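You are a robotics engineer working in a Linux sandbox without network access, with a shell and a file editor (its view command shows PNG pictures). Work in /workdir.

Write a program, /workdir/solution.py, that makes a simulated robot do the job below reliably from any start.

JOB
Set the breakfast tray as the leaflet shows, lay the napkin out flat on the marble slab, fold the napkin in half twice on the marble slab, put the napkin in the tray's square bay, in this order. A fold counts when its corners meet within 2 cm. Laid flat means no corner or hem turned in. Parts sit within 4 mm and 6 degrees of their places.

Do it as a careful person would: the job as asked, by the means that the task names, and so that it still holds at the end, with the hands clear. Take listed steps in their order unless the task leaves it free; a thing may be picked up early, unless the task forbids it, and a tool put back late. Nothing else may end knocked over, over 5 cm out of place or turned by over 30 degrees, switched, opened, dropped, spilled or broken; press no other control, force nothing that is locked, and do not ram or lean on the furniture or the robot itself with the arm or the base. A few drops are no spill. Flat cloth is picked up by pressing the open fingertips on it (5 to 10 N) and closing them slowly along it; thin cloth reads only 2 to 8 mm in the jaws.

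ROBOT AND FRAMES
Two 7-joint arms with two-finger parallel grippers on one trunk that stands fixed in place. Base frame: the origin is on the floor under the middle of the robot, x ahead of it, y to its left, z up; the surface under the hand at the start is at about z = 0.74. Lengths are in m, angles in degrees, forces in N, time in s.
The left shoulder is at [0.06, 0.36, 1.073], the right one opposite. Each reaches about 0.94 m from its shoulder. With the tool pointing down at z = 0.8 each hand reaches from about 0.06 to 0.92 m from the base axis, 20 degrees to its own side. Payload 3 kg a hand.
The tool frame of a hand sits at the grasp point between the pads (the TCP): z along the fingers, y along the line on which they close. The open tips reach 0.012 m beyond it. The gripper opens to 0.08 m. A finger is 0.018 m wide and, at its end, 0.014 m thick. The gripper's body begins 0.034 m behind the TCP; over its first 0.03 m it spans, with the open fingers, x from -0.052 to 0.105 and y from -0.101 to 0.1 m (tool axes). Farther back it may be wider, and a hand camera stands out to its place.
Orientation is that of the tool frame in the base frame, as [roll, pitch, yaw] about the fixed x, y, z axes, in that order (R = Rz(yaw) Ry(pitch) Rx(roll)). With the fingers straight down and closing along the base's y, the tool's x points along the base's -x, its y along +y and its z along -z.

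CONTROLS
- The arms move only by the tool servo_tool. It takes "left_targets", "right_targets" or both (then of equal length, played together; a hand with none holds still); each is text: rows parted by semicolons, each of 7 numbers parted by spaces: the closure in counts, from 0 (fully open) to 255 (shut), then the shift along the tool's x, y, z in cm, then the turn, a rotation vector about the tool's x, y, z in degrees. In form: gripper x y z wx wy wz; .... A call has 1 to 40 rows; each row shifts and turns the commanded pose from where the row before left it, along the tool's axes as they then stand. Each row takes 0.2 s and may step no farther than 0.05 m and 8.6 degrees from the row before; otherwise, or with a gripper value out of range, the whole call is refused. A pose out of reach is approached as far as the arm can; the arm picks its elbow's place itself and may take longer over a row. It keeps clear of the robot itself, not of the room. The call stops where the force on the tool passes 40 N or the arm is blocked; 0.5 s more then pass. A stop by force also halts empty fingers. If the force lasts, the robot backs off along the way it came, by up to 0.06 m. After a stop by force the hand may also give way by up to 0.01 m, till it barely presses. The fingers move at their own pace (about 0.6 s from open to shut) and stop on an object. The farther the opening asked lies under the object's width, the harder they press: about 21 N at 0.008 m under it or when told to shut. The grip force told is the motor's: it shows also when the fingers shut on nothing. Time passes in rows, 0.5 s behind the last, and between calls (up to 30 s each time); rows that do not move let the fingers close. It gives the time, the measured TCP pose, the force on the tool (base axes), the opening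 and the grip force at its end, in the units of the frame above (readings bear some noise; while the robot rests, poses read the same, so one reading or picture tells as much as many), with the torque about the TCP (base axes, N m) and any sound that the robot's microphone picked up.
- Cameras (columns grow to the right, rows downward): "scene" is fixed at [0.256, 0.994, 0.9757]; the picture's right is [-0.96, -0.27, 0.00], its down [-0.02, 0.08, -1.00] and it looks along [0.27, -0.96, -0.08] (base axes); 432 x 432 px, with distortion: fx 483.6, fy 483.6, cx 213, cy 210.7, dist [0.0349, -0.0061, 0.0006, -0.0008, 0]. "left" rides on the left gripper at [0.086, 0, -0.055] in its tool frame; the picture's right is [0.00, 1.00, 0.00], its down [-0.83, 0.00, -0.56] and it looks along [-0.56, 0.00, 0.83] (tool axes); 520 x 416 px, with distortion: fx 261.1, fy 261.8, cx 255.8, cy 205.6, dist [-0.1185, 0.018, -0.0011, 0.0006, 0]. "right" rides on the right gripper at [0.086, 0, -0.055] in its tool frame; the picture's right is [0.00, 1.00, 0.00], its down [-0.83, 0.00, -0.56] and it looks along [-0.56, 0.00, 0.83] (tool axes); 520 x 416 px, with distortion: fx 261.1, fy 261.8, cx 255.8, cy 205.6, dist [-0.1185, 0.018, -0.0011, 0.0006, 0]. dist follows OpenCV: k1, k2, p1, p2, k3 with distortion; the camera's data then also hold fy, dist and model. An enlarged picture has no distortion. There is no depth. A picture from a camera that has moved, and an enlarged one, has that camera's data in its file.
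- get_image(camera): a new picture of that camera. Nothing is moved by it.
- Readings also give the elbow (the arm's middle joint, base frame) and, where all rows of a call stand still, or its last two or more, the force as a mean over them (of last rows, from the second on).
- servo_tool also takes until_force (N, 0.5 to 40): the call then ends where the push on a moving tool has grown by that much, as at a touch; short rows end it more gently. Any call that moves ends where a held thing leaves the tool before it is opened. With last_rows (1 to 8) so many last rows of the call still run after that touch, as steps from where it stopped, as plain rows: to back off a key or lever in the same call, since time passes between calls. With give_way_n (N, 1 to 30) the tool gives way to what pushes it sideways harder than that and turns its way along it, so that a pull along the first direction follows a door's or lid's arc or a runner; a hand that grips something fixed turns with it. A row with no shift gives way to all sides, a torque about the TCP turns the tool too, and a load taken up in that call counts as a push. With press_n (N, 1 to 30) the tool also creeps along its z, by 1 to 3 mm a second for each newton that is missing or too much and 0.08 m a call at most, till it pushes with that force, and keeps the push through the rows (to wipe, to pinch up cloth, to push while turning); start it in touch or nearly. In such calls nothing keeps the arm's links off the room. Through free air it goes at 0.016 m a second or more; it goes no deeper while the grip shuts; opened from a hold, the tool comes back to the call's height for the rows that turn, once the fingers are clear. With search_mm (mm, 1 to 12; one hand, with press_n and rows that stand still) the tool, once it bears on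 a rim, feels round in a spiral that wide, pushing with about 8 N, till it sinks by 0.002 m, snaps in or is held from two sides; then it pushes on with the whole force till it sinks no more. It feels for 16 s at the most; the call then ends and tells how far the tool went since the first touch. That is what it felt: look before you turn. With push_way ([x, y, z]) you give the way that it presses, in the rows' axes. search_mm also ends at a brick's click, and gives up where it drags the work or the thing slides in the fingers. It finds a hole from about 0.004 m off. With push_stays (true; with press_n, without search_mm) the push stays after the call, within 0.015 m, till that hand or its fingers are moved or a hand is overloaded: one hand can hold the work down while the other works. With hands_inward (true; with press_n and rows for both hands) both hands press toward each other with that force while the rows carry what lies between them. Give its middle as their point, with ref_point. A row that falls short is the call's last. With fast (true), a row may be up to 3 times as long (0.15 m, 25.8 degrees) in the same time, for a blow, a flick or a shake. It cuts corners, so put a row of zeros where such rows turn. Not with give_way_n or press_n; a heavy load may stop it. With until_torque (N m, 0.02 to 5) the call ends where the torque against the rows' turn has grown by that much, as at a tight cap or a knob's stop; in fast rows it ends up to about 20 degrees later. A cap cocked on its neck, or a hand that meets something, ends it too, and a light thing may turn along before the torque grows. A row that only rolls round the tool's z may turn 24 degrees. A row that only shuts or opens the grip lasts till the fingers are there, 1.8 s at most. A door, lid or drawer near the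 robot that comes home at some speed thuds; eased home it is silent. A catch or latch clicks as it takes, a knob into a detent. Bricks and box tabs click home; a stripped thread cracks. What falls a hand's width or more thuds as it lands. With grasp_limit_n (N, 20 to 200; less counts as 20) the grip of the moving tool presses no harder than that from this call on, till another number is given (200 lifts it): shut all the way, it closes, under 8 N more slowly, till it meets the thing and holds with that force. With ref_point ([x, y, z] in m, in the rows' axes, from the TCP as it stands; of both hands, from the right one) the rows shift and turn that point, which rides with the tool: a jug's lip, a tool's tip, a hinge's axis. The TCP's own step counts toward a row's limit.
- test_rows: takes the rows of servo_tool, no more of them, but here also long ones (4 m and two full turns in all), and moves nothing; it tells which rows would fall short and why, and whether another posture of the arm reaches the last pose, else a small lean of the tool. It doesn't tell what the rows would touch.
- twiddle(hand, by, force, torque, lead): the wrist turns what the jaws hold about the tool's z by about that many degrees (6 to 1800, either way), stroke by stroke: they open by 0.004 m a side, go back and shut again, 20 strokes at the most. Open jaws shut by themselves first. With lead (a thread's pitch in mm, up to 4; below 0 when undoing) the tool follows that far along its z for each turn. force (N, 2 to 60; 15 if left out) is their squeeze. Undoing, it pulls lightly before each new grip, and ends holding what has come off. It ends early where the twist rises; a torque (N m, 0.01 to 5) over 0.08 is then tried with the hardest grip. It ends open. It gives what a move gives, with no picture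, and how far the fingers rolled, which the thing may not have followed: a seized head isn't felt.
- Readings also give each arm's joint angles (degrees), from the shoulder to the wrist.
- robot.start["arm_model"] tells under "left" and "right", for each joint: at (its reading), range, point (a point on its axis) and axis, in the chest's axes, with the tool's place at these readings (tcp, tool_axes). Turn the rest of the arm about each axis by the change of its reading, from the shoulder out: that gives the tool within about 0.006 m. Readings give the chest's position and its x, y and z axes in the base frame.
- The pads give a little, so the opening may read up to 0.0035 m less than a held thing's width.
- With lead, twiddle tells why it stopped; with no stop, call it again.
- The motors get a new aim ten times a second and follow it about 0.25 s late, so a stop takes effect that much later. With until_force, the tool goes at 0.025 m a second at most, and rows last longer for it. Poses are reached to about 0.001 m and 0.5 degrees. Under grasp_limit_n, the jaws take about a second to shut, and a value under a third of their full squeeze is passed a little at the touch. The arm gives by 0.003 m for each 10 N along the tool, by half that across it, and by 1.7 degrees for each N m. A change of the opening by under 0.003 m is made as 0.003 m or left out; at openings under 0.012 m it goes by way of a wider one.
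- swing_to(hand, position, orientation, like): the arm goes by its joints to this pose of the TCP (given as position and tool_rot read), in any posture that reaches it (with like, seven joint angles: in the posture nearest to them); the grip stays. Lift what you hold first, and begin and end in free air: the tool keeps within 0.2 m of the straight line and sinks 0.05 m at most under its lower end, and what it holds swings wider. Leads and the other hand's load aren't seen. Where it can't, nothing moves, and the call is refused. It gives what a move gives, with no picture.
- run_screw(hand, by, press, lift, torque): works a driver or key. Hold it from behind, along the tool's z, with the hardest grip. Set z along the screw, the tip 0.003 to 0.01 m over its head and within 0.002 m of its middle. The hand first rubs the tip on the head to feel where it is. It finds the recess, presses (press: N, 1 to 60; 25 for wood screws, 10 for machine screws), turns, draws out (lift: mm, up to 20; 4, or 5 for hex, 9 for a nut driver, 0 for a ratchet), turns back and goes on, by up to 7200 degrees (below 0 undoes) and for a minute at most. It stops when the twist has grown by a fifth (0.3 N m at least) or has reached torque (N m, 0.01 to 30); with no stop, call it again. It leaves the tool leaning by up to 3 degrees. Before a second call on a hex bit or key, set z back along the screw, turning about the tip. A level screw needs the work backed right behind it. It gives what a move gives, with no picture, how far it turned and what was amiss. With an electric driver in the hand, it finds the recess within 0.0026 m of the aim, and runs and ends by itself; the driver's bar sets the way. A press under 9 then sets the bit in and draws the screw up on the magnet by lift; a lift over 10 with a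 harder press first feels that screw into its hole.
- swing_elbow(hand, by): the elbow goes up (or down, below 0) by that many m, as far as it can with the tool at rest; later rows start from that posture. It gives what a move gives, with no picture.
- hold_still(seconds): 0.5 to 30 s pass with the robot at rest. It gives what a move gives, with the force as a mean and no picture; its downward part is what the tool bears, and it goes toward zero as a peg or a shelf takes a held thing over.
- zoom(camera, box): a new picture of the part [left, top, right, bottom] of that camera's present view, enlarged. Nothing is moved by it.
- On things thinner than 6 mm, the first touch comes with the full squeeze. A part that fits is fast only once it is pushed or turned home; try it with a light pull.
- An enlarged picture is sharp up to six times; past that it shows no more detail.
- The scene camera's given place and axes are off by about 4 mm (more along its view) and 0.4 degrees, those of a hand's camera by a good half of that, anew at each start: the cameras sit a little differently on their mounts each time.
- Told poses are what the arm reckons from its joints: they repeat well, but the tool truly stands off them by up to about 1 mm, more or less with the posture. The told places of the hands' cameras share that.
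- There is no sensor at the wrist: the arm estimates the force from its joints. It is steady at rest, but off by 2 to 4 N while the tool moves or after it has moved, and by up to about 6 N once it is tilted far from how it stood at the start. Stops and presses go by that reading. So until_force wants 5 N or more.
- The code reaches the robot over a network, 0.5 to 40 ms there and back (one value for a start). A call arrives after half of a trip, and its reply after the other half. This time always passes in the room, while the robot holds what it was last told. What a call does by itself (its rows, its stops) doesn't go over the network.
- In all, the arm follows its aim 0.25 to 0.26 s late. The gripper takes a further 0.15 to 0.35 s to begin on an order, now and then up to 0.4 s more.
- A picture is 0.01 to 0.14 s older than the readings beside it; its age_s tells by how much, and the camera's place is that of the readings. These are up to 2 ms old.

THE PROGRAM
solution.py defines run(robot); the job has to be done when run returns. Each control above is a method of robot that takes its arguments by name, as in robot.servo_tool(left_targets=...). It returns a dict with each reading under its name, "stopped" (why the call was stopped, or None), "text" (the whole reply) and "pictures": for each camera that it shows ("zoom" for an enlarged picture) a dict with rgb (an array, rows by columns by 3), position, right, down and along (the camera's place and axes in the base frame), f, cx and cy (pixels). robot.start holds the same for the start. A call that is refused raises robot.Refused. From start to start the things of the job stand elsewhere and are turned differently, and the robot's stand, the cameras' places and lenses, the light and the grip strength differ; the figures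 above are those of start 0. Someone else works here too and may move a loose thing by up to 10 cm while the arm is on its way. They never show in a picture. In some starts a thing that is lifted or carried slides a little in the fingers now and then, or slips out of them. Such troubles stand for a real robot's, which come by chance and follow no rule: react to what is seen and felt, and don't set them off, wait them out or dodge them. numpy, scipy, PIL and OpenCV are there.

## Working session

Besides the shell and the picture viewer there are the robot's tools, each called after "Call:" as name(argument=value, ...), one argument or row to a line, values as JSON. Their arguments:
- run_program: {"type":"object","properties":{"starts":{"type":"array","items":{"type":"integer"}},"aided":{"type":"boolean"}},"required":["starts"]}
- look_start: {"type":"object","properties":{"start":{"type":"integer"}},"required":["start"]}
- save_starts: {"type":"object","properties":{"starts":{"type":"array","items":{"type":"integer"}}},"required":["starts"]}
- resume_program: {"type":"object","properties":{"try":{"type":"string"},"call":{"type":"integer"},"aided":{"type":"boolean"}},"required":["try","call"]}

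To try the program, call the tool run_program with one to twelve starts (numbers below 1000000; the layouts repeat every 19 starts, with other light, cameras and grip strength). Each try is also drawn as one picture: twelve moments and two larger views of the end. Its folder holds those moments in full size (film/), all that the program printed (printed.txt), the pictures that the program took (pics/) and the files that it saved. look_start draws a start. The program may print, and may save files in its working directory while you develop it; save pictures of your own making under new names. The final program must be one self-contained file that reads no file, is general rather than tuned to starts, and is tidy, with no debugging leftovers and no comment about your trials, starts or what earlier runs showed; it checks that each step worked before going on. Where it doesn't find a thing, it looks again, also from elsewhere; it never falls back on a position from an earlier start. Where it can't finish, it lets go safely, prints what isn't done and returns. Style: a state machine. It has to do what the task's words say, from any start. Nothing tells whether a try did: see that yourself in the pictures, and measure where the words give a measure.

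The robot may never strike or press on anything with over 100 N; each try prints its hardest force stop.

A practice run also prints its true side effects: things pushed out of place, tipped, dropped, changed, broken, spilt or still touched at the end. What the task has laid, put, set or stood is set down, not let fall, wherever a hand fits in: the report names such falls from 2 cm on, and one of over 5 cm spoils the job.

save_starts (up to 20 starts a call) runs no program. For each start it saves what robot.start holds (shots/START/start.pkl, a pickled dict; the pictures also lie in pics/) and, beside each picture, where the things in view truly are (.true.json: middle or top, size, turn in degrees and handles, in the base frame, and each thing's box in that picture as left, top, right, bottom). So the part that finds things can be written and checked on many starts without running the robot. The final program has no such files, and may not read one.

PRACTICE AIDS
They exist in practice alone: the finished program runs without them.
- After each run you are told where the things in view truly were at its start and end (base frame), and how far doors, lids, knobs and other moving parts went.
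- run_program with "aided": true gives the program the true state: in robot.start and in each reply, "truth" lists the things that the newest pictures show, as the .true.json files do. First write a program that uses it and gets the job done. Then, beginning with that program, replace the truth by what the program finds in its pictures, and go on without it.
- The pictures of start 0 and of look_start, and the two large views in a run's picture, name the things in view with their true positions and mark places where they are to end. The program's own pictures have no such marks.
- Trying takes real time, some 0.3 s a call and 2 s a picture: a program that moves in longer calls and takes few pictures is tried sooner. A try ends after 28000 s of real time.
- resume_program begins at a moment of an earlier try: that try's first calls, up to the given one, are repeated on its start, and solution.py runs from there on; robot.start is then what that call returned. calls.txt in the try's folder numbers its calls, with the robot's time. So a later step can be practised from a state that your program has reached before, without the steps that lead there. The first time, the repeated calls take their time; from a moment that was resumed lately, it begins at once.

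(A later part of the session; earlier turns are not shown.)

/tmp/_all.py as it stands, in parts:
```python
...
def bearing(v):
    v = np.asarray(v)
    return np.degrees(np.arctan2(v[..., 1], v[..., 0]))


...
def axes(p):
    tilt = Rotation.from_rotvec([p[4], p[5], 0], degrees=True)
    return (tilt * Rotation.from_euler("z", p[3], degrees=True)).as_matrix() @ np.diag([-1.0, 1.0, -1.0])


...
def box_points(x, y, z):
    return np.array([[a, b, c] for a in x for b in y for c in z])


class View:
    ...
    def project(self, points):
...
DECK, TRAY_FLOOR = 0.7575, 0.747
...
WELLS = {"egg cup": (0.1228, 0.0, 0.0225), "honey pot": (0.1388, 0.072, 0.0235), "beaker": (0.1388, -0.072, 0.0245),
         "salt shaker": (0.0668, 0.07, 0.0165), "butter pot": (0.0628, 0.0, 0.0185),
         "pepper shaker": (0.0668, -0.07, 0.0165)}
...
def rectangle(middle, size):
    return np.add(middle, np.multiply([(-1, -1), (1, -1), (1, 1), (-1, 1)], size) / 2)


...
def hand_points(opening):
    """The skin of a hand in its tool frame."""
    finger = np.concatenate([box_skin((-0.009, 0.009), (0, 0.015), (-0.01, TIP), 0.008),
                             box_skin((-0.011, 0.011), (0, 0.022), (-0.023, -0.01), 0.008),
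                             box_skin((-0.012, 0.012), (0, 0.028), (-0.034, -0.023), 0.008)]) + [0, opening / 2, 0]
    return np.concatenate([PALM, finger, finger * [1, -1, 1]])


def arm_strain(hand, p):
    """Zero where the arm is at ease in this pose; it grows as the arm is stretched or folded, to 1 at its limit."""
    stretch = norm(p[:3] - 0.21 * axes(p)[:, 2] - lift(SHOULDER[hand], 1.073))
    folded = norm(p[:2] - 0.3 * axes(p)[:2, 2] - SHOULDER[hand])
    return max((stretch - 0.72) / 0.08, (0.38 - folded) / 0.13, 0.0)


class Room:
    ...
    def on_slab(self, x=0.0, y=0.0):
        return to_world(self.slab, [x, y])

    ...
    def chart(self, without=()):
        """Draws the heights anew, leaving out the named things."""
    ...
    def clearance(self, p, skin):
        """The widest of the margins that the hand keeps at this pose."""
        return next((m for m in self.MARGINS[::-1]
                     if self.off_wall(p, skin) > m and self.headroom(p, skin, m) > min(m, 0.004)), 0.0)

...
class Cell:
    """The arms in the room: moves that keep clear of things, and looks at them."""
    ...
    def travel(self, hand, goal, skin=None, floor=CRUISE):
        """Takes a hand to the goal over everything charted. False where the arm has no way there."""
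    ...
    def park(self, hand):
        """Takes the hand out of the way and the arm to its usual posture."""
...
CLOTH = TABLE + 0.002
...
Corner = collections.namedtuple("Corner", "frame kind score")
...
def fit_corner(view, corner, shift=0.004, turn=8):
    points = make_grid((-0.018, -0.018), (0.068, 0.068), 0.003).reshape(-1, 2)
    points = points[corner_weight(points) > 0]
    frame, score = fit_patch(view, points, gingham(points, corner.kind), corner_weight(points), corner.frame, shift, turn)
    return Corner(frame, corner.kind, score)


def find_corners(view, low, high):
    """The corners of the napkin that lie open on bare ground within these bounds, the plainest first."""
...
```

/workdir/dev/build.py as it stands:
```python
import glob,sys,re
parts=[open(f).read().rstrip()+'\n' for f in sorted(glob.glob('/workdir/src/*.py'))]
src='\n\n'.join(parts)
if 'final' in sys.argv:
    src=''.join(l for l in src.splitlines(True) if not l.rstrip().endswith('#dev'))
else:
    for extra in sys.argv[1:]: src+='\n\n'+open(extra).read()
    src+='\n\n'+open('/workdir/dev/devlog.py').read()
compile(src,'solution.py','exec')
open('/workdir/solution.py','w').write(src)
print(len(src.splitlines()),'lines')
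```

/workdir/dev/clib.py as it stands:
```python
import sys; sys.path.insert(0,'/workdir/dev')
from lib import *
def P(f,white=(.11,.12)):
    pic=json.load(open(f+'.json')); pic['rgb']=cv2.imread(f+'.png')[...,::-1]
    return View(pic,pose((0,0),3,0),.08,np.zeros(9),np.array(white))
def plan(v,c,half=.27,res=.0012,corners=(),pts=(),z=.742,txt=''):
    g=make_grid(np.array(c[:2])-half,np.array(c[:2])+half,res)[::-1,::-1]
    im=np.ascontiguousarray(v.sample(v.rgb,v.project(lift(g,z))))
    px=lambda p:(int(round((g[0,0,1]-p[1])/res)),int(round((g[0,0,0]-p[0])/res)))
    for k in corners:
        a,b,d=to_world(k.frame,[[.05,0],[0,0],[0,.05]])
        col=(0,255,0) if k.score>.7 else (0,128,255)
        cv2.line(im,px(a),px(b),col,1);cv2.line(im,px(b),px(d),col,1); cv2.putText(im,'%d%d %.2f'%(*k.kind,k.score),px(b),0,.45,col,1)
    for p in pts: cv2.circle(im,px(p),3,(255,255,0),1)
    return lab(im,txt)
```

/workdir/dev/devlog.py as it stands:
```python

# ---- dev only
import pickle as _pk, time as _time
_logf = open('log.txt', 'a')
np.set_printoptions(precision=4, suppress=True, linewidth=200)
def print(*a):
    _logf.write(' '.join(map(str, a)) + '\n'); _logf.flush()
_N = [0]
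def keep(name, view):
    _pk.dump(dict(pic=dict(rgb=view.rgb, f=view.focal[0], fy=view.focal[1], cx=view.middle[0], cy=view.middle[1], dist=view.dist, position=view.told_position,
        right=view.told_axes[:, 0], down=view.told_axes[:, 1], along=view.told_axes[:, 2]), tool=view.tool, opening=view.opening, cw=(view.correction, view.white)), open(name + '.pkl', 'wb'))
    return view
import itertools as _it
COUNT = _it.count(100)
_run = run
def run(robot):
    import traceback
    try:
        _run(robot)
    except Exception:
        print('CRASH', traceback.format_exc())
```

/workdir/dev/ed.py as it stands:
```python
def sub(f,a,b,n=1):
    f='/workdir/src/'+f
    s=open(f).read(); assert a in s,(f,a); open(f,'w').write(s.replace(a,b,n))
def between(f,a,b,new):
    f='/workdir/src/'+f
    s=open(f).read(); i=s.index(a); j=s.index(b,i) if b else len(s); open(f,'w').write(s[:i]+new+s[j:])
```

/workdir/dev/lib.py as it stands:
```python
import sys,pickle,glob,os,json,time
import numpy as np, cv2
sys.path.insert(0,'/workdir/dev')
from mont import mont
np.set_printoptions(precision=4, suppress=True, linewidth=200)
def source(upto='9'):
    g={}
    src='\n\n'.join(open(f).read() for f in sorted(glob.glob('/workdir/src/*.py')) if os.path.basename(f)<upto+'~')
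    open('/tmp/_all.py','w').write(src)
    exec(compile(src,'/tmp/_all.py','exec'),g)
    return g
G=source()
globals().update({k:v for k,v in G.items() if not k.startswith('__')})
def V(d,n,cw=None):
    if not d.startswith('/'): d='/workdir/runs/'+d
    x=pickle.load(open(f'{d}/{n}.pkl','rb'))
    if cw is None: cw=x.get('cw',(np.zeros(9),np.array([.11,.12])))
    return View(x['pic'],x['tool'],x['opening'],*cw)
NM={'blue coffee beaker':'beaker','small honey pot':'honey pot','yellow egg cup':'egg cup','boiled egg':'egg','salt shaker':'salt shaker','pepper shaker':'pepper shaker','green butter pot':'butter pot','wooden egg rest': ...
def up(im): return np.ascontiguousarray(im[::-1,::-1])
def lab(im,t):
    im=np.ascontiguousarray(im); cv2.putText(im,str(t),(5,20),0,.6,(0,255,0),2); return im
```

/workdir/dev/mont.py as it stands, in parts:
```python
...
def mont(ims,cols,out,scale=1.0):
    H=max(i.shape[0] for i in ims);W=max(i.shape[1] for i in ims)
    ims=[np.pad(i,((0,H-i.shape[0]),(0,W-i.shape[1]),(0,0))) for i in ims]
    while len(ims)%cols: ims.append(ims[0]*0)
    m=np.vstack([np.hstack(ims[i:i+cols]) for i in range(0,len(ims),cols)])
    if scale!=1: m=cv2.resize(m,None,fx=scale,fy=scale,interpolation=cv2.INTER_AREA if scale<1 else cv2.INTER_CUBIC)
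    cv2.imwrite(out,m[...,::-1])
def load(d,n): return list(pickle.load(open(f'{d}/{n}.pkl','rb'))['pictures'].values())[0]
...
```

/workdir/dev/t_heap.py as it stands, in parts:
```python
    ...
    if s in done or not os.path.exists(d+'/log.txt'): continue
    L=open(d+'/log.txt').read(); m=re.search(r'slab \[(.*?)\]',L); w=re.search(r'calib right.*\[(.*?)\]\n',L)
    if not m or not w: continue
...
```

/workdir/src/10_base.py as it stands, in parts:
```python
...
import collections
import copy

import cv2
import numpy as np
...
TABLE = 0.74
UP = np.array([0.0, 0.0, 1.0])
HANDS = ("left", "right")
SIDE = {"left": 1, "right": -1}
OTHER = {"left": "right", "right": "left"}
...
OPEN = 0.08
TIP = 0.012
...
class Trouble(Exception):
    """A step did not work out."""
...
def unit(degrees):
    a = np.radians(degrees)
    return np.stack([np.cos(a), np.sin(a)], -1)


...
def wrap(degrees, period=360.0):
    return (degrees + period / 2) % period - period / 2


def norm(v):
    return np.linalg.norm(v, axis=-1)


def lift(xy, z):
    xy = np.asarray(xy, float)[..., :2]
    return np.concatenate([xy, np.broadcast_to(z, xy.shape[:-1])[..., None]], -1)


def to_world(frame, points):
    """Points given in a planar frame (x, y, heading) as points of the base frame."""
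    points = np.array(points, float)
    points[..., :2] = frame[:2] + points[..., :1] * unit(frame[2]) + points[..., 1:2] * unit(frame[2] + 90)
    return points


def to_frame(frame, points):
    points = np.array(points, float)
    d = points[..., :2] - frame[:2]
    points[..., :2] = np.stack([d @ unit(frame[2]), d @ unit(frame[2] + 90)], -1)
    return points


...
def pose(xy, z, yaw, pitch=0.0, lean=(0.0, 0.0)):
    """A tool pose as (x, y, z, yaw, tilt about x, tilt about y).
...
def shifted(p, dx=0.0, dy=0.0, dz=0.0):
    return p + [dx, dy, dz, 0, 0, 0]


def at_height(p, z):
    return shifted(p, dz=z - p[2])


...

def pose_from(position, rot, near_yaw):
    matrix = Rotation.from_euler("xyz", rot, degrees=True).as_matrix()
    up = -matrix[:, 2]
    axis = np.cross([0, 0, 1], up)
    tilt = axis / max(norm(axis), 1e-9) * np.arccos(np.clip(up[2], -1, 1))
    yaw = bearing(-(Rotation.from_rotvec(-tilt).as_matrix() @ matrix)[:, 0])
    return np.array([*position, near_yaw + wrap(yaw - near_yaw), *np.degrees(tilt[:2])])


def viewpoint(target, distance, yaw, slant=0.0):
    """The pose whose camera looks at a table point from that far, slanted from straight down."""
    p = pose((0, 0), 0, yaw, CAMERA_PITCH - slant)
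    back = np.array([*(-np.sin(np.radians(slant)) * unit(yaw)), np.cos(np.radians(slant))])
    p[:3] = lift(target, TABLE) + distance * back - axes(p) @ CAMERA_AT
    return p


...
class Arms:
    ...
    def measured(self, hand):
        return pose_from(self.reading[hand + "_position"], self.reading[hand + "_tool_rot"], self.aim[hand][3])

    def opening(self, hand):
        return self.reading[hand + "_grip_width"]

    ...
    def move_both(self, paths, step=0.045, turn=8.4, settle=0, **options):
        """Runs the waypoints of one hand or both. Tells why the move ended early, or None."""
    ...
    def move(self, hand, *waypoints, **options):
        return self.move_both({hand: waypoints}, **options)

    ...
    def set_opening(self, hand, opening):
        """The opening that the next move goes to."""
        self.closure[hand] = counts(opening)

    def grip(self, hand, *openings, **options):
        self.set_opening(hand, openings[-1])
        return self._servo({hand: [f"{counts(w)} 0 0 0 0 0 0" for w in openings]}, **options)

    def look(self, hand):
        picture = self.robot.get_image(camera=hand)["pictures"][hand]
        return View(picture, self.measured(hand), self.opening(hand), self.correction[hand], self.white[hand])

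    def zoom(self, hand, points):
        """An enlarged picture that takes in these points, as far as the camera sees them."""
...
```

```bash
cd /workdir && cat > src/70_napkin.py <<'E'
# ---------------------------------------------------------------- handling the napkin

TOUCH = TABLE + TIP
HOVER = TABLE + 0.09
JAWS = 0.04
DIAGONAL, FIRST_HEM, SECOND_HEM = (0.0085, 0.0085, 45), (0.012, 0.007, 0), (0.007, 0.012, 90)


def pinch_pose(frame, way, yaw, pitch=0.0):
    """The pose, near that yaw, that closes on a place of the cloth; the way gives it, and the inward line, in the frame."""
    inward = frame[2] + way[2]
    return pose(to_world(frame, way[:2]), TOUCH, yaw + wrap(inward + 90 - yaw, 180), pitch, -3 * unit(inward))


def adjacent(a, b):
    return sum(a.kind) % 2 != sum(b.kind) % 2


def hem_toward(corner, place):
    """The bearing of that hem of the corner which points more toward the place, and the turn from the diagonal to the other."""
    x, y = to_frame(corner.frame, place[:2])
    return (corner.frame[2], 45) if x > y else (corner.frame[2] + 90, -45)


class NapkinHandler:
    """Spreads, folds and stows the napkin."""

    def __init__(self, cell):
        self.cell, self.arms, self.room = cell, cell.arms, cell.room

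    # looking

    def overview(self, hand):
        """An enlarged picture of the slab from above."""
        self.arms.set_opening(hand, OPEN)
        for distance, slant in ((0.42, 8), (0.4, 18), (0.36, 26)):
            if self.cell.travel(hand, viewpoint(self.room.on_slab(-0.05), distance, 0, slant)):
                return self.arms.zoom(hand, lift(to_world(self.room.slab, rectangle((-0.03, 0), (0.42, 0.47))), TABLE))
        raise Trouble("no view of the slab")

    def corners(self, view):
        corners = find_corners(view, self.room.on_slab(-0.24, -0.24), self.room.on_slab(0.18, 0.3))
        note(view, corners[:5])  #dev
        return corners

    # the fingers

    def hover(self, hand, frame, ways, yaw):
        """Takes the hand over the cloth in the first way that has room. Gives that way and the hand's pitch."""
        self.arms.set_opening(hand, JAWS)
        for way, turn, pitch in itertools.product(ways, (0, -180, 180), (0, -15, 15)):
            p = pinch_pose(frame, way, yaw + turn, pitch)
            if (arm_strain(hand, p) < 1 and self.room.clearance(shifted(p, dz=0.007), hand_points(JAWS)) > 0.005
                    and self.cell.travel(hand, at_height(p, HOVER))):
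                return way, pitch
        raise Trouble(f"the {hand} hand cannot get at the napkin")

    def pinch(self, hand, p):
        """Presses the open fingertips on the cloth, closes them along it and lifts it a little."""
        arms = self.arms
        if arms.move(hand, at_height(p, TOUCH + 0.03), settle=2):
            raise Trouble("something is in the way of the fingers")
        arms.move(hand, at_height(p, TOUCH - 0.008), step=0.004, until_force=5)
        arms.grip(hand, JAWS, JAWS, 0.014, 0, press_n=7)
        arms.aim[hand] = arms.measured(hand)
        print("  PINCH", hand, p, arms.aim[hand][2], arms.opening(hand))  #dev
        arms.move(hand, at_height(p, TOUCH + 0.025), step=0.01, settle=1)
        print("    width", arms.opening(hand))  #dev
        return arms.opening(hand) > 0.0001

    def take_corner(self, hand, corner, ways, yaw):
        way, pitch = self.hover(hand, corner.frame, ways, yaw)
        for _ in range(3):
            view = self.arms.look(hand)
            corner = fit_corner(view, corner, 0.018, 12)
            note(view, [corner])  #dev
            if corner.score < 0.55:
                break
            if self.pinch(hand, pinch_pose(corner.frame, way, self.arms.aim[hand][3], pitch)):
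                return corner
            self.arms.set_opening(hand, JAWS)
            self.arms.move(hand, at_height(self.arms.aim[hand], HOVER), settle=2)
        raise Trouble("the corner was not caught")

    def carry(self, paths, **options):
        stopped = self.arms.move_both(paths, **options)
        print("  carry", *[(self.arms.measured(h)[:4], self.arms.opening(h)) for h in paths], stopped or "")  #dev
        if stopped or any(self.arms.opening(hand) < 0.0001 for hand in paths):
            raise Trouble(f"the napkin was not carried ({stopped or 'it slipped'})")

    def let_go(self, wipes):
        """Opens the fingers and strokes the cloth that they held flat, each hand by its own shift."""
        arms = self.arms
        for hand in wipes:
            arms.set_opening(hand, 0.022)
        arms.move_both({hand: [arms.aim[hand]] for hand in wipes}, settle=3)
        ends = {hand: shifted(arms.aim[hand], *wipe) for hand, wipe in wipes.items()}
        arms.move_both({hand: [end] for hand, end in ends.items()}, step=0.008)
        arms.move_both({hand: [at_height(end, HOVER)] for hand, end in ends.items()}, step=0.02)

    # laying it flat

    def take_for_hanging(self, hand, corner, other_place):
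        """Takes a corner so that the jaws come to stand square to the hem when that hangs between the hands."""
        hem, turn = hem_toward(corner, other_place)
        hanging = -90 * SIDE[hand]
        ideal = hanging - turn - wrap(hanging - hem)
        self.take_corner(hand, corner, (DIAGONAL, FIRST_HEM, SECOND_HEM), ideal)
        print("  twist", hand, self.arms.aim[hand][3] - ideal)  #dev

    def draw_out(self, hand):
        """Lifts the napkin by the held corner and lays it out toward the hand's own side."""
        room, s, yaw = self.room, SIDE[hand], self.arms.aim[hand][3]
        places = ((-0.14, 0.45), (-0.04, 0.28), (0.16, 0.08), (0.2, 0.06))
        path = [pose(room.on_slab(-0.06, s * y), TABLE + z, -45 * s) for y, z in places]
        self.carry({hand: [pose(self.arms.aim[hand][:2], TABLE + 0.2, yaw), *path]}, step=0.03, settle=2)

    def spread(self, corners):
        arms, room = self.arms, self.room
        if not corners or corners[0].score < 0.6:
            raise Trouble("no corner of the napkin shows")
        first = corners[0]
        second = next((c for c in corners if c.score > 0.8 and adjacent(c, first) and norm((c.frame - first.frame)[:2]) > 0.17), None)
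        if second:
            left, right = sorted((first, second), key=lambda c: -c.frame[1])
            self.take_for_hanging("right", right, left.frame)
            self.take_for_hanging("left", left, right.frame)
        else:
            hand = "left" if first.frame[1] > room.slab[1] - 0.03 else "right"
            self.cell.park(OTHER[hand])
            self.take_corner(hand, first, (DIAGONAL, FIRST_HEM, SECOND_HEM), -90 * SIDE[hand])
            self.draw_out(hand)
            second = next((c for c in self.corners(self.overview(OTHER[hand])) if c.score > 0.7 and adjacent(c, first)), None)
            if not second:
                raise Trouble("no second corner shows")
            self.take_for_hanging(OTHER[hand], second, arms.aim[hand])
        self.lay_down(self.stretch())

    def abreast(self, x, z, half, yaw=-90, pitch=0, y=0.0):
        """The poses of both hands, side by side over the slab; the yaw is the left one's."""
        return {hand: pose(self.room.on_slab(x, y + SIDE[hand] * half), TABLE + z, SIDE[hand] * yaw, pitch) for hand in HANDS}

    @staticmethod
    def paths(*stages):
        return {hand: [stage[hand] for stage in stages] for hand in stages[0]}

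    def stretch(self):
        """Lifts the two held corners and draws the hem between them taut. Gives half its length."""
        arms = self.arms
        raised = {hand: at_height(arms.aim[hand], TABLE + 0.14) for hand in HANDS}
        self.carry(self.paths(raised, self.abreast(-0.1, 0.38, 0.11)), step=0.03, settle=2)
        arms.move_both(self.paths(self.abreast(-0.1, 0.38, 0.17)), step=0.006, until_force=5)
        span = norm(arms.measured("left")[:3] - arms.measured("right")[:3])
        snap(arms.robot, "taut %.3f" % span)  #dev
        return span / 2 - 0.004

    def lay_down(self, half):
        """Draws the hanging napkin over the table's edge and along the slab."""
        room = self.room
        foot = min(to_frame(room.slab, to_world(room.leaflet, [[0, -0.2], [0, 0.2]]))[:, 0])
        end, y = min(0.125, foot - 0.022), 0.02
        self.carry(self.paths(self.abreast(-0.24, 0.35, half, y=y), self.abreast(-0.24, 0.25, half, y=y),
                              self.abreast(-0.05, 0.07, half, -45, y=y), self.abreast(end - 0.04, 0.035, half, 0, -15, y)), step=0.025)
        self.carry(self.paths(self.abreast(end, 0.016, half, 0, -15, y)), step=0.01, settle=1)
        snap(self.arms.robot, "laid")  #dev
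        self.let_go({hand: (0, 0.035 * SIDE[hand]) for hand in HANDS})
E
python3 - <<'E'
import sys; sys.path.insert(0,'/workdir/dev')
from ed import *
sub('10_base.py','import copy\n','import copy\nimport itertools\n')
E
cat >> dev/devlog.py <<'E'
_SEQ = _it.count(0)
_SC = {}
def snap(robot, tag, picture=True):
    if 'p' not in _SC: _SC['p'] = robot.get_image(camera='scene')['pictures']['scene']
    p = _SC['p']; c = _SC.get('S', np.array([.57, 0])); d = np.array([c[0] - .05, c[1] - .04, .8]) - p['position']
    w = d @ p['along']; x = p['cx'] + p['f'] * (d @ p['right']) / w; y = p['cy'] + p['f'] * (d @ p['down']) / w; r = p['f'] * .27 / w
    H, W = p['rgb'].shape[:2]
    r = robot.zoom(camera='scene', box=[int(max(x - r, 0)), int(max(y - .8 * r, 0)), int(min(x + r, W)), int(min(y + .8 * r, H))])
    cv2.imwrite(f's{next(_SEQ):02d}_{tag.split()[0]}.png', r['pictures']['zoom']['rgb'][..., ::-1])
    for t in r.get('truth', []):
        if t['name'] == 'napkin':
            print('NAP', tag, t['own_corners'], t['lies_open'], t['top_z']); return np.array(t['own_corners'])
    print('NAP', tag)
def note(view, corners=(), tag='c'):
    n = next(_SEQ); keep(f'v{n:02d}_{tag}', view); _pk.dump([tuple(c) for c in corners], open(f'c{n:02d}.pkl', 'wb'))
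    print(f'  v{n:02d}', *['%d%d %.2f (%.3f %.3f %.0f)' % (*c.kind, c.score, *c.frame) for c in corners])
E
cat > dev/mkh.py <<'E'
import re,glob,numpy as np
T=[]
for d in ['015_start5','015_start6','016_start14','015_start4','015_start12','015_start13']+[l.strip() for l in open('/workdir/dev/bases.txt')]:
    L=open(f'/workdir/runs/{d}/log.txt').read(); A=lambda s:[float(x) for x in s.split()]
    m=re.findall(r'\[(.*?)\]',re.search(r'^slab.*',L,re.M)[0]); e=dict(name=d,slab=A(m[0]),tray=A(m[1]),leaflet=A(m[2]))
    for h in ('left','right'): e[h]=[A(x) for x in re.findall(r'\[(.*?)\]',re.search(f'^calib {h}.*',L,re.M)[0])]
    import json; e['cam']=json.load(open(f'/workdir/runs/{d}/pics/000_scene.json'))['position']
    T.append(e)
open('/workdir/dev/h.py','w').write('BASES = '+repr(T)+'''
def harness(robot):
    if 'left_position' not in robot.start or 'left_joint angles' not in robot.start:
        robot.start = robot.hold_still(seconds=0.5)
    cell = Cell(robot); a, r = cell.arms, cell.room
    for h in HANDS:
        if a.reading[h + '_gripper_force'] > 5: a.closure[h] = 255
    _SC['p'] = p = robot.get_image(camera='scene')['pictures']['scene']
    e = min(BASES, key=lambda e: norm(np.subtract(e['cam'], p['position'])))
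    r.slab, r.tray, r.leaflet = (np.array(e[k]) for k in ('slab', 'tray', 'leaflet')); _SC['S'] = r.slab
    for h in HANDS: a.correction[h], a.white[h] = map(np.array, e[h])
    for n, (x, y, _) in WELLS.items(): r.parts[n] = (lift(to_world(r.tray, [x, y]), TRAY_FLOOR), UP)
    r.chart(); print('BASE', e['name'], r.slab, r.leaflet)
    return cell, NapkinHandler(cell)
''')
E
touch dev/bases.txt; python3 dev/mkh.py
cat > dev/x_spread.py <<'E'
def run(robot):
    cell, n = harness(robot)
    cell.park('left')
    cs = n.corners(n.overview('right')); snap(robot, 'heap')
    cell.park('right')
    n.spread(cs)
    cell.park('left')
    n.corners(n.overview('right')); snap(robot, 'flat')
E
python3 dev/build.py dev/h.py dev/x_spread.py; for d in 015_start5 016_start14 015_start4 015_start6; do tail -1 runs/$d/calls.txt; done
```

```text
1567 lines
249 344.6 s servo_tool
463 676.1 s servo_tool
688 867.1 s servo_tool
336 466.3 s servo_tool
```

Call:
resume_program(
  try="015_start5",
  call=249,
  aided=true,
)

```text
start 5: the program ran to its end; ended at 418 s after 37 calls; force stops 0; side effects: none; picture: runs/019_start5/film.png
truly, at the start (base frame, m): blue coffee beaker middle [0.81, 0.248, 0.773], turned 38.0 degrees; small honey pot middle [0.751, 0.333, 0.766], turned -120.0 degrees; yellow egg cup middle [0.634, 0.227, 0.763], turned -93.0 degrees; boiled egg middle [0.71, 0.234, 0.767], turned -140.0 degrees; salt shaker middle [0.544, 0.224, 0.769], turned 178.0 degrees; pepper shaker middle [0.489, 0.233, 0.769], turned -145.0 degrees; napkin middle [0.638, -0.044, 0.756], its own corners [[0.654, -0.016, 0.741], [0.733, -0.039, 0.743], [0.705, -0.144, 0.742], [0.497, 0.008, 0.741]], 34% lying open; marble slab top [0.645, -0.06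, 0.74], turned 90.0 degrees; tray's square bay top [0.571, -0.406, 0.747], turned -90.0 degrees; short roof peg middle [0.5, 0.697, 0.767], turned -90.0 degrees; short roof peg middle [0.545, 0.697, 0.767], turned -90.0 degrees; fat ball middle [0.505, 0.61, 0.781], turned -90.0 degrees; fat ball middle [0.505, 0.53, 0.781], turned -90.0 degrees; joinery board middle [0.63, 0.775, 0.759], turned -90.0 degrees; feeder floor middle [0.685, 0.775, 0.776], turned -90.0 degrees; fat ball middle [0.505, 0.45, 0.781], turned -90.0 degrees
truly, at the end (base frame, m): blue coffee beaker middle [0.777, -0.478, 0.78], turned -111.0 degrees; small honey pot middle [0.776, -0.335, 0.773], turned 136.0 degrees; yellow egg cup middle [0.761, -0.405, 0.77], turned -123.0 degrees; boiled egg middle [0.761, -0.405, 0.802], turned 161.0 degrees; salt shaker middle [0.705, -0.335, 0.776], turned 148.0 degrees; pepper shaker middle [0.705, -0.476, 0.776], turned 155.0 degrees; green butter pot middle [0.701, -0.406, 0.761], turned 7.0 degrees; napkin middle [0.638, -0.029, 0.741], its own corners [[0.477, 0.131, 0.742], [0.48, -0.19, 0.741], [0.796, -0.192, 0.75], [0.788, 0.116, 0.747]], 96% lying open; marble slab top [0.645, -0.06, 0.74], turned 90.0 degrees; tray's square bay top [0.571, -0.406, 0.747], turned -90.0 degrees; red feeder roof middle [0.675, 0.5, 0.78], turned 0.0 degrees; breakfast leaflet middle [0.913, -0.038, 0.873], turned -89.0 degrees; wooden egg rest middle [0.61, 0.32, 0.749], turned -90.0 degrees; joinery board middle [0.63, 0.775, 0.759], turned -90.0 degrees
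```

Call:
resume_program(
  try="016_start14",
  call=463,
  aided=true,
)

```text
start 14: the program ran to its end; ended at 750 s after 37 calls; force stops 0; side effects: none; picture: runs/020_start14/film.png
truly, at the start (base frame, m): blue coffee beaker middle [0.377, 0.318, 0.773], turned 169.0 degrees; small honey pot middle [0.515, 0.179, 0.766], turned 90.0 degrees; yellow egg cup middle [0.602, 0.244, 0.763], turned -98.0 degrees; boiled egg middle [0.398, 0.233, 0.767], turned -148.0 degrees; salt shaker middle [0.496, 0.252, 0.769], turned -28.0 degrees; pepper shaker middle [0.653, 0.354, 0.769], turned -22.0 degrees; green butter pot middle [0.453, 0.33, 0.754], turned 93.0 degrees; napkin middle [0.494, -0.045, 0.753], its own corners [[0.527, -0.013, 0.741], [0.595, -0.073, 0.741], [0.525, -0.192, 0.741], [0.347, 0.01, 0.741]], 38% lying open; marble slab top [0.545, -0.06, 0.74], turned 90.0 degrees; tray's square bay top [0.471, -0.406, 0.747], turned -90.0 degrees; wooden egg rest middle [0.51, 0.32, 0.749], turned -90.0 degrees; red feeder roof middle [0.575, 0.5, 0.78], turned 0.0 degrees; fat ball middle [0.405, 0.45, 0.781], turned -90.0 degrees; breakfast tray middle [0.538, -0.406, 0.756], turned -90.0 degrees; breakfast leaflet middle [0.814, 0.033, 0.873], turned -85.0 degrees; fat ball middle [0.405, 0.53, 0.781], turned -90.0 degrees
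truly, at the end (base frame, m): blue coffee beaker middle [0.676, -0.477, 0.78], turned 19.0 degrees; small honey pot middle [0.676, -0.335, 0.773], turned 153.0 degrees; yellow egg cup middle [0.661, -0.406, 0.77], turned -111.0 degrees; boiled egg middle [0.661, -0.406, 0.802], turned 152.0 degrees; salt shaker middle [0.606, -0.336, 0.776], turned -118.0 degrees; pepper shaker middle [0.605, -0.475, 0.776], turned -22.0 degrees; green butter pot middle [0.6, -0.405, 0.761], turned -162.0 degrees; napkin middle [0.53, -0.034, 0.741], its own corners [[0.379, 0.135, 0.741], [0.361, -0.184, 0.741], [0.682, -0.206, 0.744], [0.691, 0.105, 0.752]], 99% lying open; marble slab top [0.545, -0.06, 0.74], turned 90.0 degrees; tray's square bay top [0.471, -0.406, 0.747], turned -90.0 degrees; fat ball middle [0.405, 0.53, 0.781], turned -90.0 degrees; fat ball middle [0.405, 0.45, 0.781], turned -90.0 degrees; red feeder roof middle [0.575, 0.5, 0.78], turned 0.0 degrees; joinery board middle [0.53, 0.775, 0.759], turned -90.0 degrees; wooden egg rest middle [0.51, 0.32, 0.749], turned -90.0 degrees; breakfast leaflet middle [0.814, 0.033, 0.873], turned -85.0 degrees
```

```bash
cd /workdir && cat > dev/see.py <<'E'
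import sys; sys.path.insert(0,'/workdir/dev')
from clib import *
import re
# usage: see.py cols scale run[:glob,glob] ...   (zoomed views are drawn as plans)
cols=int(sys.argv[1]); sc=float(sys.argv[2]); ims=[]
for a in sys.argv[3:]:
    d,_,g=a.partition(':'); 
    for d in sorted(glob.glob('/workdir/runs/'+d+('*' if d.endswith('_') else ''))):
        fs=[f for gg in (g or '[sv][0-9][0-9]*_*').split(',') for f in glob.glob(f'{d}/{gg}')]
        for f in sorted(set(fs),key=lambda f:int(re.match(r'\d+',os.path.basename(f)[1:])[0])):
            n=os.path.basename(f)[:-4]
            if f.endswith('png'): im=cv2.imread(f)[...,::-1]
            else:
                v=V(d,n); cf=f'{d}/c{n[1:].split("_")[0]}.pkl'; cs=[Corner(*c) for c in pickle.load(open(cf,'rb'))] if os.path.exists(cf) else []
                im=v.rgb.copy()
                for k in cs:
                    p=np.round(v.project(lift(to_world(k.frame,[[.05,0],[0,0],[0,.05]]),CLOTH))).astype(np.int32)
                    cv2.polylines(im,[p],False,(0,255,0) if k.score>.7 else (0,128,255),1)
                im=up(im)
            im=cv2.resize(im,(int(520*sc),int(416*sc)),interpolation=cv2.INTER_AREA)
            ims.append(lab(im,d.split('start')[-1]+' '+n))
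mont(ims,cols,'/workdir/view/a.png')
E
python3 dev/see.py 4 0.7 019_ 020_; cut -c1-230 runs/019*/log.txt runs/020*/log.txt
```

```text
BASE 015_start5 [ 0.6447 -0.062   0.    ] [ 0.8147 -0.0407 -0.0096]
  v00 01 0.96 (0.496 0.008 281) 11 0.82 (0.704 -0.144 92) 11 0.56 (0.543 -0.163 20) 01 0.56 (0.503 -0.055 282) 01 0.51 (0.498 -0.023 282)
NAP heap [[0.654, -0.016, 0.741], [0.733, -0.039, 0.743], [0.705, -0.144, 0.742], [0.497, 0.008, 0.741]] 0.34 0.79
  joints right [-55.1, -25.7, 24.2, 143.1, 11.7, 60.9, -38.8]
  v02 11 0.82 (0.703 -0.141 93)
  PINCH right [ 0.6942 -0.1326  0.752  47.544   2.0251  2.2134] 0.7533 0.0017
    width 0.0015
  twist right -179.524
  v03 01 0.97 (0.497 0.009 281)
  PINCH left [   0.5066    0.0022    0.752  -124.236    -1.6878   -2.4802] 0.7535 0.0017
    width 0.0017
  twist left 0.0
  carry (array([  0.5444,   0.0497,   1.1179, -90.2   ]), 0.0017) (array([ 0.5444, -0.1723,  1.1199, 89.8997]), 0.0015) 
NAP taut 0.297 [[0.521, 0.098, 0.804], [0.574, -0.201, 0.798], [0.545, -0.212, 1.109], [0.544, 0.084, 1.106]] 0.07 1.112
  carry (array([0.7299, 0.1028, 0.7742, 0.3   ]), 0.0018) (array([ 0.7295, -0.1872,  0.7738,  0.0473]), 0.0015) 
  carry (array([0.7696, 0.1027, 0.757 , 0.2   ]), 0.0018) (array([ 0.7695, -0.1878,  0.7563,  0.1477]), 0.0015) 
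NAP laid [[0.477, 0.129, 0.742], [0.474, -0.192, 0.741], [0.771, -0.188, 0.746], [0.776, 0.102, 0.745]] 0.93 0.754
  joints left [-20.2, -24.3, -8.4, 143.7, -3.9, 60.2, -25.5]
  v06 01 0.98 (0.481 -0.188 2) 00 0.96 (0.474 0.131 271) 11 0.87 (0.802 -0.189 92) 11 0.64 (0.796 0.078 173) 10 0.64 (0.695 0.134 180)
NAP flat [[0.477, 0.131, 0.742], [0.48, -0.19, 0.741], [0.796, -0.192, 0.75], [0.788, 0.116, 0.747]] 0.96 0.754
BASE 016_start14 [ 0.5451 -0.0648  0.    ] [0.7175 0.0196 5.0152]
  v00 11 0.98 (0.523 -0.189 80) 01 0.88 (0.347 0.011 287) 11 0.61 (0.426 -0.188 12) 11 0.57 (0.609 0.013 143) 10 0.52 (0.535 -0.135 166)
NAP heap [[0.527, -0.013, 0.741], [0.595, -0.073, 0.741], [0.525, -0.192, 0.741], [0.347, 0.01, 0.741]] 0.38 0.786
  joints right [-58.6, -26.6, 27.6, 142.9, 13.5, 61.7, -40.1]
  v02 11 0.97 (0.523 -0.190 81)
  PINCH right [  0.5156  -0.18     0.752  215.724    2.4355   1.7516] 0.7529 0.0015
    width 0.0015
  twist right 1.1812940788374817
  v03 01 0.87 (0.347 0.013 286)
  PINCH left [   0.3577    0.0067    0.752  -119.232    -1.465    -2.6179] 0.753 0.0015
    width 0.0015
  twist left -1.4400000000000546
  carry (array([  0.4439,   0.0458,   1.1178, -89.8005]), 0.0015) (array([ 0.4454, -0.1753,  1.1201, 90.1   ]), 0.0009) 
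NAP taut 0.294 [[0.434, 0.109, 0.807], [0.46, -0.201, 0.795], [0.445, -0.211, 1.11], [0.444, 0.078, 1.106]] 0.09 1.113
  carry (array([ 0.6305,  0.0968,  0.7751, -0.1395]), 0.0015) (array([ 0.6295, -0.1873,  0.7745,  0.1128]), 0.0009) 
  carry (array([ 0.6692,  0.0974,  0.7563, -0.139 ]), 0.0015) (array([ 0.6695, -0.1877,  0.7569,  0.0262]), 0.0009) 
NAP laid [[0.375, 0.137, 0.741], [0.361, -0.184, 0.741], [0.672, -0.187, 0.747], [0.679, 0.097, 0.747]] 0.98 0.756
  joints left [-31.1, -23.3, 1.8, 143.4, 0.8, 60.1, -29.6]
  v06 01 0.99 (0.363 -0.182 -1) 00 0.96 (0.376 0.136 268) 11 0.94 (0.681 -0.204 86) 10 0.73 (0.696 0.086 177) 01 0.55 (0.627 -0.202 -1)
NAP flat [[0.379, 0.135, 0.741], [0.361, -0.184, 0.741], [0.682, -0.206, 0.744], [0.691, 0.105, 0.752]] 0.99 0.752
```

View /workdir/view/a.png

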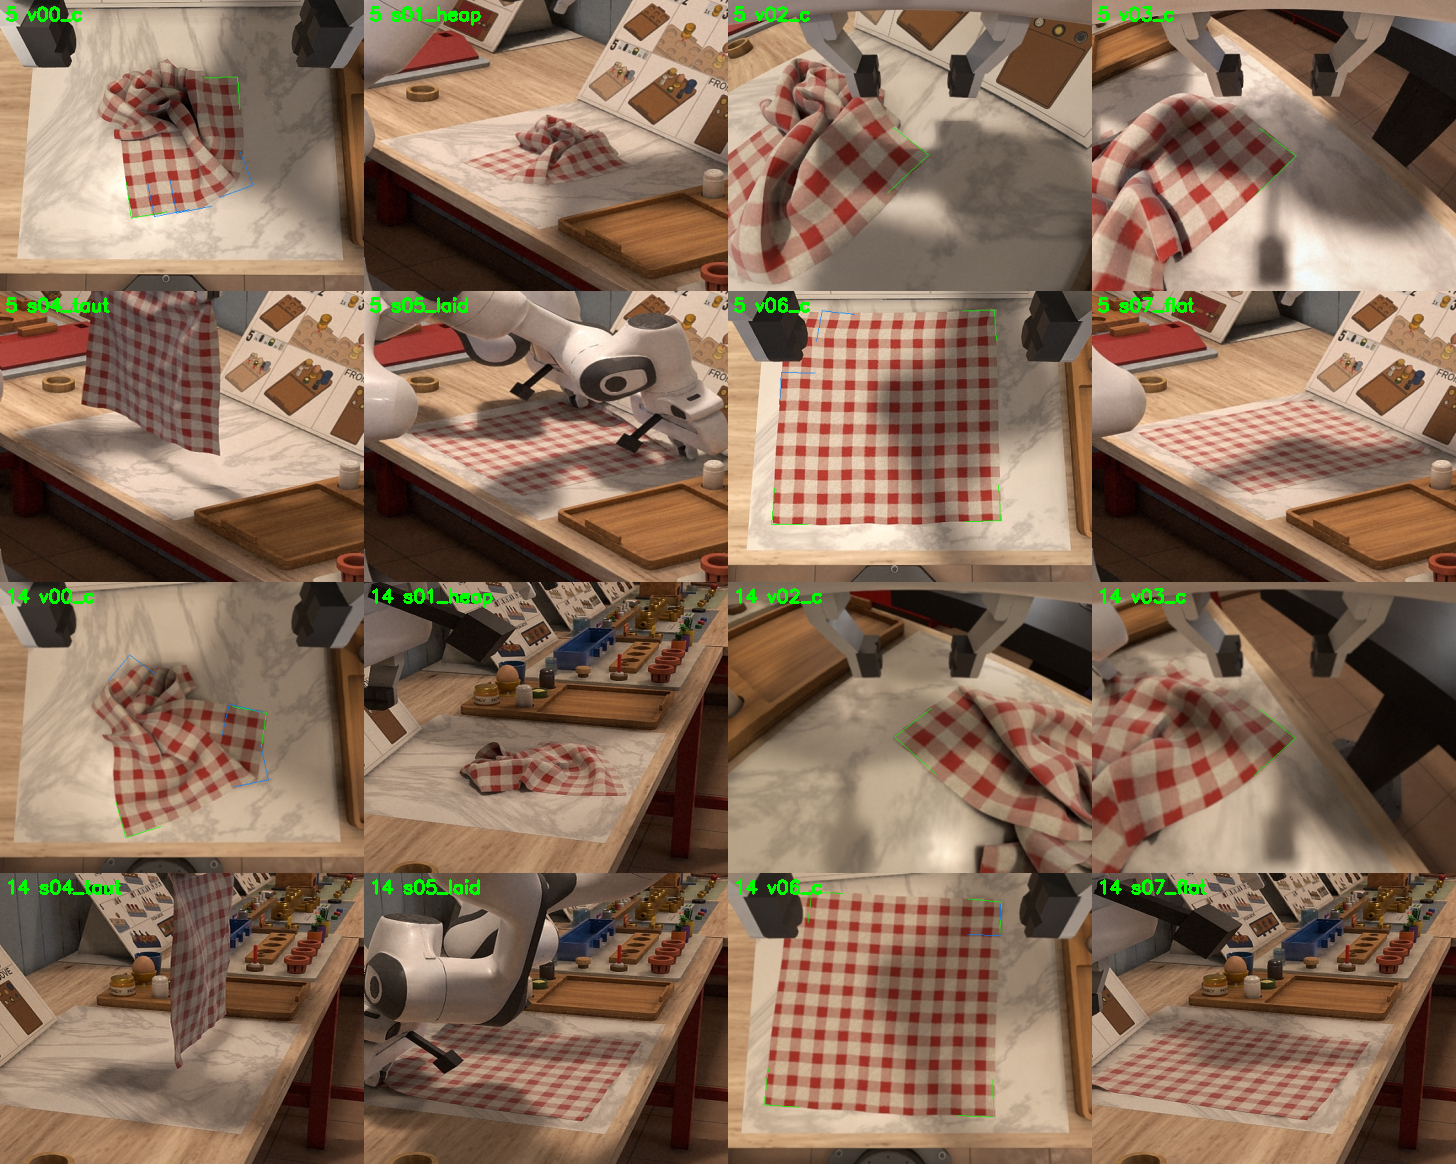

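```bash
cd /workdir && tail -1 runs/019_start5/calls.txt runs/020_start14/calls.txt 2>/dev/null || (tail -n1 runs/019_start5/calls.txt; tail -n1 runs/020_start14/calls.txt)
python3 - <<'E'
import sys; sys.path.insert(0,'/workdir/dev')
from ed import *
sub('70_napkin.py','''((0.42, 8), (0.4, 18), (0.36, 26)):
            if self.cell.travel(hand, viewpoint(self.room.on_slab(-0.05), distance, 0, slant)):''','''((0.45, 14), (0.45, 22), (0.42, 30)):
            if self.cell.travel(hand, viewpoint(self.room.on_slab(0.01), distance, 0, slant)):''')
E
cat > dev/x_fold1.py <<'E'
def fingers(n, hand, tag):
    a = n.arms; t = a.measured(hand)
    note(a.zoom(hand, t[:3] + box_points((-.01, .01), (-.03, .03), (-.01, .03)) @ axes(t).T), (), tag)
def by_place(cs):
    cs = [c for c in cs if c.score > .7][:4]; m = np.mean([c.frame[:2] for c in cs], 0)
    return {('F' if c.frame[0] > m[0] else 'N') + ('L' if c.frame[1] > m[1] else 'R'): c for c in cs}
def run(robot):
    cell, n = harness(robot); a, room = cell.arms, cell.room
    C = by_place(n.corners(n.overview('right')))
    cell.park('right')
    diag = room.slab[0] < .6
    n.take_corner('left', C['NL'], (DIAGONAL if diag else SECOND_HEM,), -135 if diag else -90)
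    n.take_corner('right', C['NR'], (DIAGONAL if diag else FIRST_HEM,), 135 if diag else 90)
    fingers(n, 'left', 'held'); snap(robot, 'held')
    span = norm((a.aim['left'] - a.aim['right'])[:2]); print('span', span)
    low = {'left': C['FL'], 'right': C['FR']}
    x0 = (a.aim['left'][0] + a.aim['right'][0]) / 2 - room.slab[0]; far = np.mean([c.frame[0] for c in low.values()]) - room.slab[0]
    n.carry(n.paths(n.abreast(-.2, .08, span / 2, y=.03), n.abreast(-.17, .15, span / 2, y=.03)), step=.02, settle=2)
    snap(robot, 'up')
    for h in HANDS:
        v = a.look(h); f = low[h].frame.copy(); f[0] = room.slab[0] + .01; f[1] = room.slab[1] + .03 + .16 * SIDE[h]
        low[h] = fit_corner(v, low[h]._replace(frame=f), .04, 10); note(v, [low[h]], 'up')
    for k, (back, z) in enumerate(((.11, .13), (.06, .095), (.025, .06), (0.005, .035), (0, .018))):
        across = low['left'].frame[:2] - low['right'].frame[:2]; yaw = bearing(across) - 90; u = unit(yaw); w = unit(yaw + 90)
        mid = (low['left'].frame[:2] + low['right'].frame[:2]) / 2
        turn = 90 - (45 * min(1, (k + 1) / 3) if diag else 0)
        n.carry({h: [pose(mid - (back + .014) * u + SIDE[h] * w * span / 2, TABLE + z, yaw - SIDE[h] * turn)] for h in HANDS}, step=.015, settle=2)
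        snap(robot, 'k%d' % k)
        for h in HANDS:
            v = a.look(h); c = fit_corner(v, low[h], .018, 6)
            if h == 'left' and k in (1, 3): note(v, [c], 'k%d' % k)
            else: print('   ', h, c.frame, c.score)
            if c.score > .6: low[h] = c
    fingers(n, 'left', 'end')
    for h in HANDS: a.set_opening(h, .03)
    a.move_both({h: [a.aim[h]] for h in HANDS}, settle=3)
    fingers(n, 'left', 'open'); snap(robot, 'open')
    a.move_both({h: [shifted(a.aim[h], *(.035 * unit(yaw + SIDE[h] * (45 if diag else 0))))] for h in HANDS}, step=.008)
    a.move_both({h: [at_height(a.aim[h], HOVER)] for h in HANDS}, step=.02)
    cell.park('left'); n.corners(n.overview('right')); snap(robot, 'fold1')
E
python3 dev/build.py dev/h.py dev/x_fold1.py
```

```text
286 417.9 s zoom
500 750.4 s zoom
1599 lines
```

Call:
resume_program(
  try="019_start5",
  call=286,
  aided=true,
)

```text
start 5: the program ran to its end; ended at 458 s after 27 calls; force stops 0; side effects: none; picture: runs/021_start5/film.png
truly, at the start (base frame, m): blue coffee beaker middle [0.81, 0.248, 0.773], turned 38.0 degrees; small honey pot middle [0.751, 0.333, 0.766], turned -120.0 degrees; yellow egg cup middle [0.634, 0.227, 0.763], turned -93.0 degrees; boiled egg middle [0.71, 0.234, 0.767], turned -140.0 degrees; salt shaker middle [0.544, 0.224, 0.769], turned 178.0 degrees; pepper shaker middle [0.489, 0.233, 0.769], turned -145.0 degrees; napkin middle [0.638, -0.044, 0.756], its own corners [[0.654, -0.016, 0.741], [0.733, -0.039, 0.743], [0.705, -0.144, 0.742], [0.497, 0.008, 0.741]], 34% lying open; marble slab top [0.645, -0.06, 0.74], turned 90.0 degrees; tray's square bay top [0.571, -0.406, 0.747], turned -90.0 degrees; short roof peg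 middle [0.5, 0.697, 0.767], turned -90.0 degrees; short roof peg middle [0.545, 0.697, 0.767], turned -90.0 degrees; fat ball middle [0.505, 0.61, 0.781], turned -90.0 degrees; fat ball middle [0.505, 0.53, 0.781], turned -90.0 degrees; joinery board middle [0.63, 0.775, 0.759], turned -90.0 degrees; feeder floor middle [0.685, 0.775, 0.776], turned -90.0 degrees; fat ball middle [0.505, 0.45, 0.781], turned -90.0 degrees
truly, at the end (base frame, m): blue coffee beaker middle [0.777, -0.478, 0.78], turned -111.0 degrees; small honey pot middle [0.776, -0.335, 0.773], turned 136.0 degrees; yellow egg cup middle [0.761, -0.405, 0.77], turned -123.0 degrees; boiled egg middle [0.761, -0.405, 0.802], turned 161.0 degrees; salt shaker middle [0.705, -0.335, 0.776], turned 148.0 degrees; pepper shaker middle [0.705, -0.476, 0.776], turned 155.0 degrees; green butter pot middle [0.701, -0.406, 0.761], turned 7.0 degrees; napkin middle [0.638, -0.029, 0.741], its own corners [[0.479, 0.132, 0.741], [0.48, -0.19, 0.741], [0.796, -0.192, 0.75], [0.788, 0.115, 0.747]], 96% lying open; marble slab top [0.645, -0.06, 0.74], turned 90.0 degrees; tray's square bay top [0.571, -0.406, 0.747], turned -90.0 degrees; wooden egg rest middle [0.61, 0.32, 0.749], turned -90.0 degrees; slotted plant pot middle [0.505, -0.61, 0.771], turned -90.0 degrees; slotted plant pot middle [0.505, -0.693, 0.771], turned -90.0 degrees; level float middle [0.59, -0.605, 0.785], turned -90.0 degrees; slotted plant pot middle [0.505, -0.776, 0.771], turned -90.0 degrees; cork stopper middle [0.665, -0.603, 0.765], turned -90.0 degrees
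```

Call:
resume_program(
  try="020_start14",
  call=500,
  aided=true,
)

```text
start 14: the program ran to its end; ended at 790 s after 27 calls; force stops 0; side effects: none; picture: runs/022_start14/film.png
truly, at the start (base frame, m): blue coffee beaker middle [0.377, 0.318, 0.773], turned 169.0 degrees; small honey pot middle [0.515, 0.179, 0.766], turned 90.0 degrees; yellow egg cup middle [0.602, 0.244, 0.763], turned -98.0 degrees; boiled egg middle [0.398, 0.233, 0.767], turned -148.0 degrees; salt shaker middle [0.496, 0.252, 0.769], turned -28.0 degrees; pepper shaker middle [0.653, 0.354, 0.769], turned -22.0 degrees; green butter pot middle [0.453, 0.33, 0.754], turned 93.0 degrees; napkin middle [0.494, -0.045, 0.753], its own corners [[0.527, -0.013, 0.741], [0.595, -0.073, 0.741], [0.525, -0.192, 0.741], [0.347, 0.01, 0.741]], 38% lying open; marble slab top [0.545, -0.06, 0.74], turned 90.0 degrees; tray's square bay top [0.471, -0.406, 0.747], turned -90.0 degrees; wooden egg rest middle [0.51, 0.32, 0.749], turned -90.0 degrees; red feeder roof middle [0.575, 0.5, 0.78], turned 0.0 degrees; fat ball middle [0.405, 0.45, 0.781], turned -90.0 degrees; breakfast tray middle [0.538, -0.406, 0.756], turned -90.0 degrees; breakfast leaflet middle [0.814, 0.033, 0.873], turned -85.0 degrees; fat ball middle [0.405, 0.53, 0.781], turned -90.0 degrees
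truly, at the end (base frame, m): blue coffee beaker middle [0.676, -0.477, 0.78], turned 19.0 degrees; small honey pot middle [0.676, -0.335, 0.773], turned 153.0 degrees; yellow egg cup middle [0.661, -0.406, 0.77], turned -111.0 degrees; boiled egg middle [0.661, -0.406, 0.802], turned 152.0 degrees; salt shaker middle [0.606, -0.336, 0.776], turned -118.0 degrees; pepper shaker middle [0.605, -0.475, 0.776], turned -22.0 degrees; green butter pot middle [0.6, -0.405, 0.761], turned -162.0 degrees; napkin middle [0.525, -0.029, 0.741], its own corners [[0.373, 0.139, 0.741], [0.358, -0.182, 0.741], [0.678, -0.198, 0.744], [0.684, 0.112, 0.752]], 99% lying open; marble slab top [0.545, -0.06, 0.74], turned 90.0 degrees; tray's square bay top [0.471, -0.406, 0.747], turned -90.0 degrees; wooden egg rest middle [0.51, 0.32, 0.749], turned -90.0 degrees; slotted plant pot middle [0.405, -0.61, 0.771], turned -90.0 degrees; level float middle [0.49, -0.605, 0.785], turned -90.0 degrees; fat ball middle [0.405, 0.45, 0.781], turned -90.0 degrees; slotted plant pot middle [0.405, -0.693, 0.771], turned -90.0 degrees; cork stopper middle [0.565, -0.603, 0.765], turned -90.0 degrees
```

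```bash
cd /workdir && python3 dev/see.py 4 0.7 021_ 022_; cut -c1-200 runs/021*/log.txt | grep -v "^  File\|^    [a-z]"; grep -A2 "PINCH" runs/022*/log.txt | cut -c1-200
```

```text
BASE 015_start5 [ 0.6447 -0.062   0.    ] [ 0.8147 -0.0407 -0.0096]
  v00 01 0.98 (0.482 -0.188 2) 00 0.97 (0.474 0.131 271) 11 0.88 (0.801 -0.188 91) 10 0.67 (0.798 0.128 173) 10 0.57 (0.798 0.096 170)
  joints right [-65.6, -28.4, 33.6, 142.9, 17.6, 62.4, -43.7]
  v01 00 0.97 (0.476 0.134 270)
  PINCH left [  0.488    0.127    0.752  -90.384   -0.0201  -2.9999] 0.7536 0.0
  v02 00 0.97 (0.479 0.136 268)
  PINCH left [  0.4908   0.1284   0.752  -91.824   -0.0955  -2.9985] 0.754 0.0
  v03 00 0.96 (0.478 0.135 269)
  PINCH left [  0.4902   0.1279   0.752  -90.96    -0.0503  -2.9996] 0.7538 0.0
CRASH Traceback (most recent call last):
    _run(robot)
    ~~~~^^^^^^^
    ~~~~~~~~~~~~~^^^^^^^^^^^^^^^^^^^^^^^^^^^^^^^^^^^^^^^^^^^^^^^^^^^^^^^^^^^^^^^^^^^^^^^^^^^^^
<run_path>.Trouble: the corner was not caught

  PINCH left [   0.3853    0.1286    0.752  -138.504    -2.247    -1.9877] 0.7532 0.0
    width 0.0
  v02 00 0.87 (0.374 0.141 266)
  PINCH left [   0.3823    0.132     0.752  -138.504    -2.247    -1.9877] 0.7532 0.0
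    width 0.0
  v03 00 0.92 (0.371 0.143 267)
  PINCH left [   0.3786    0.1344    0.752  -138.216    -2.237    -1.999 ] 0.7533 0.0
    width 0.0
CRASH Traceback (most recent call last):
```

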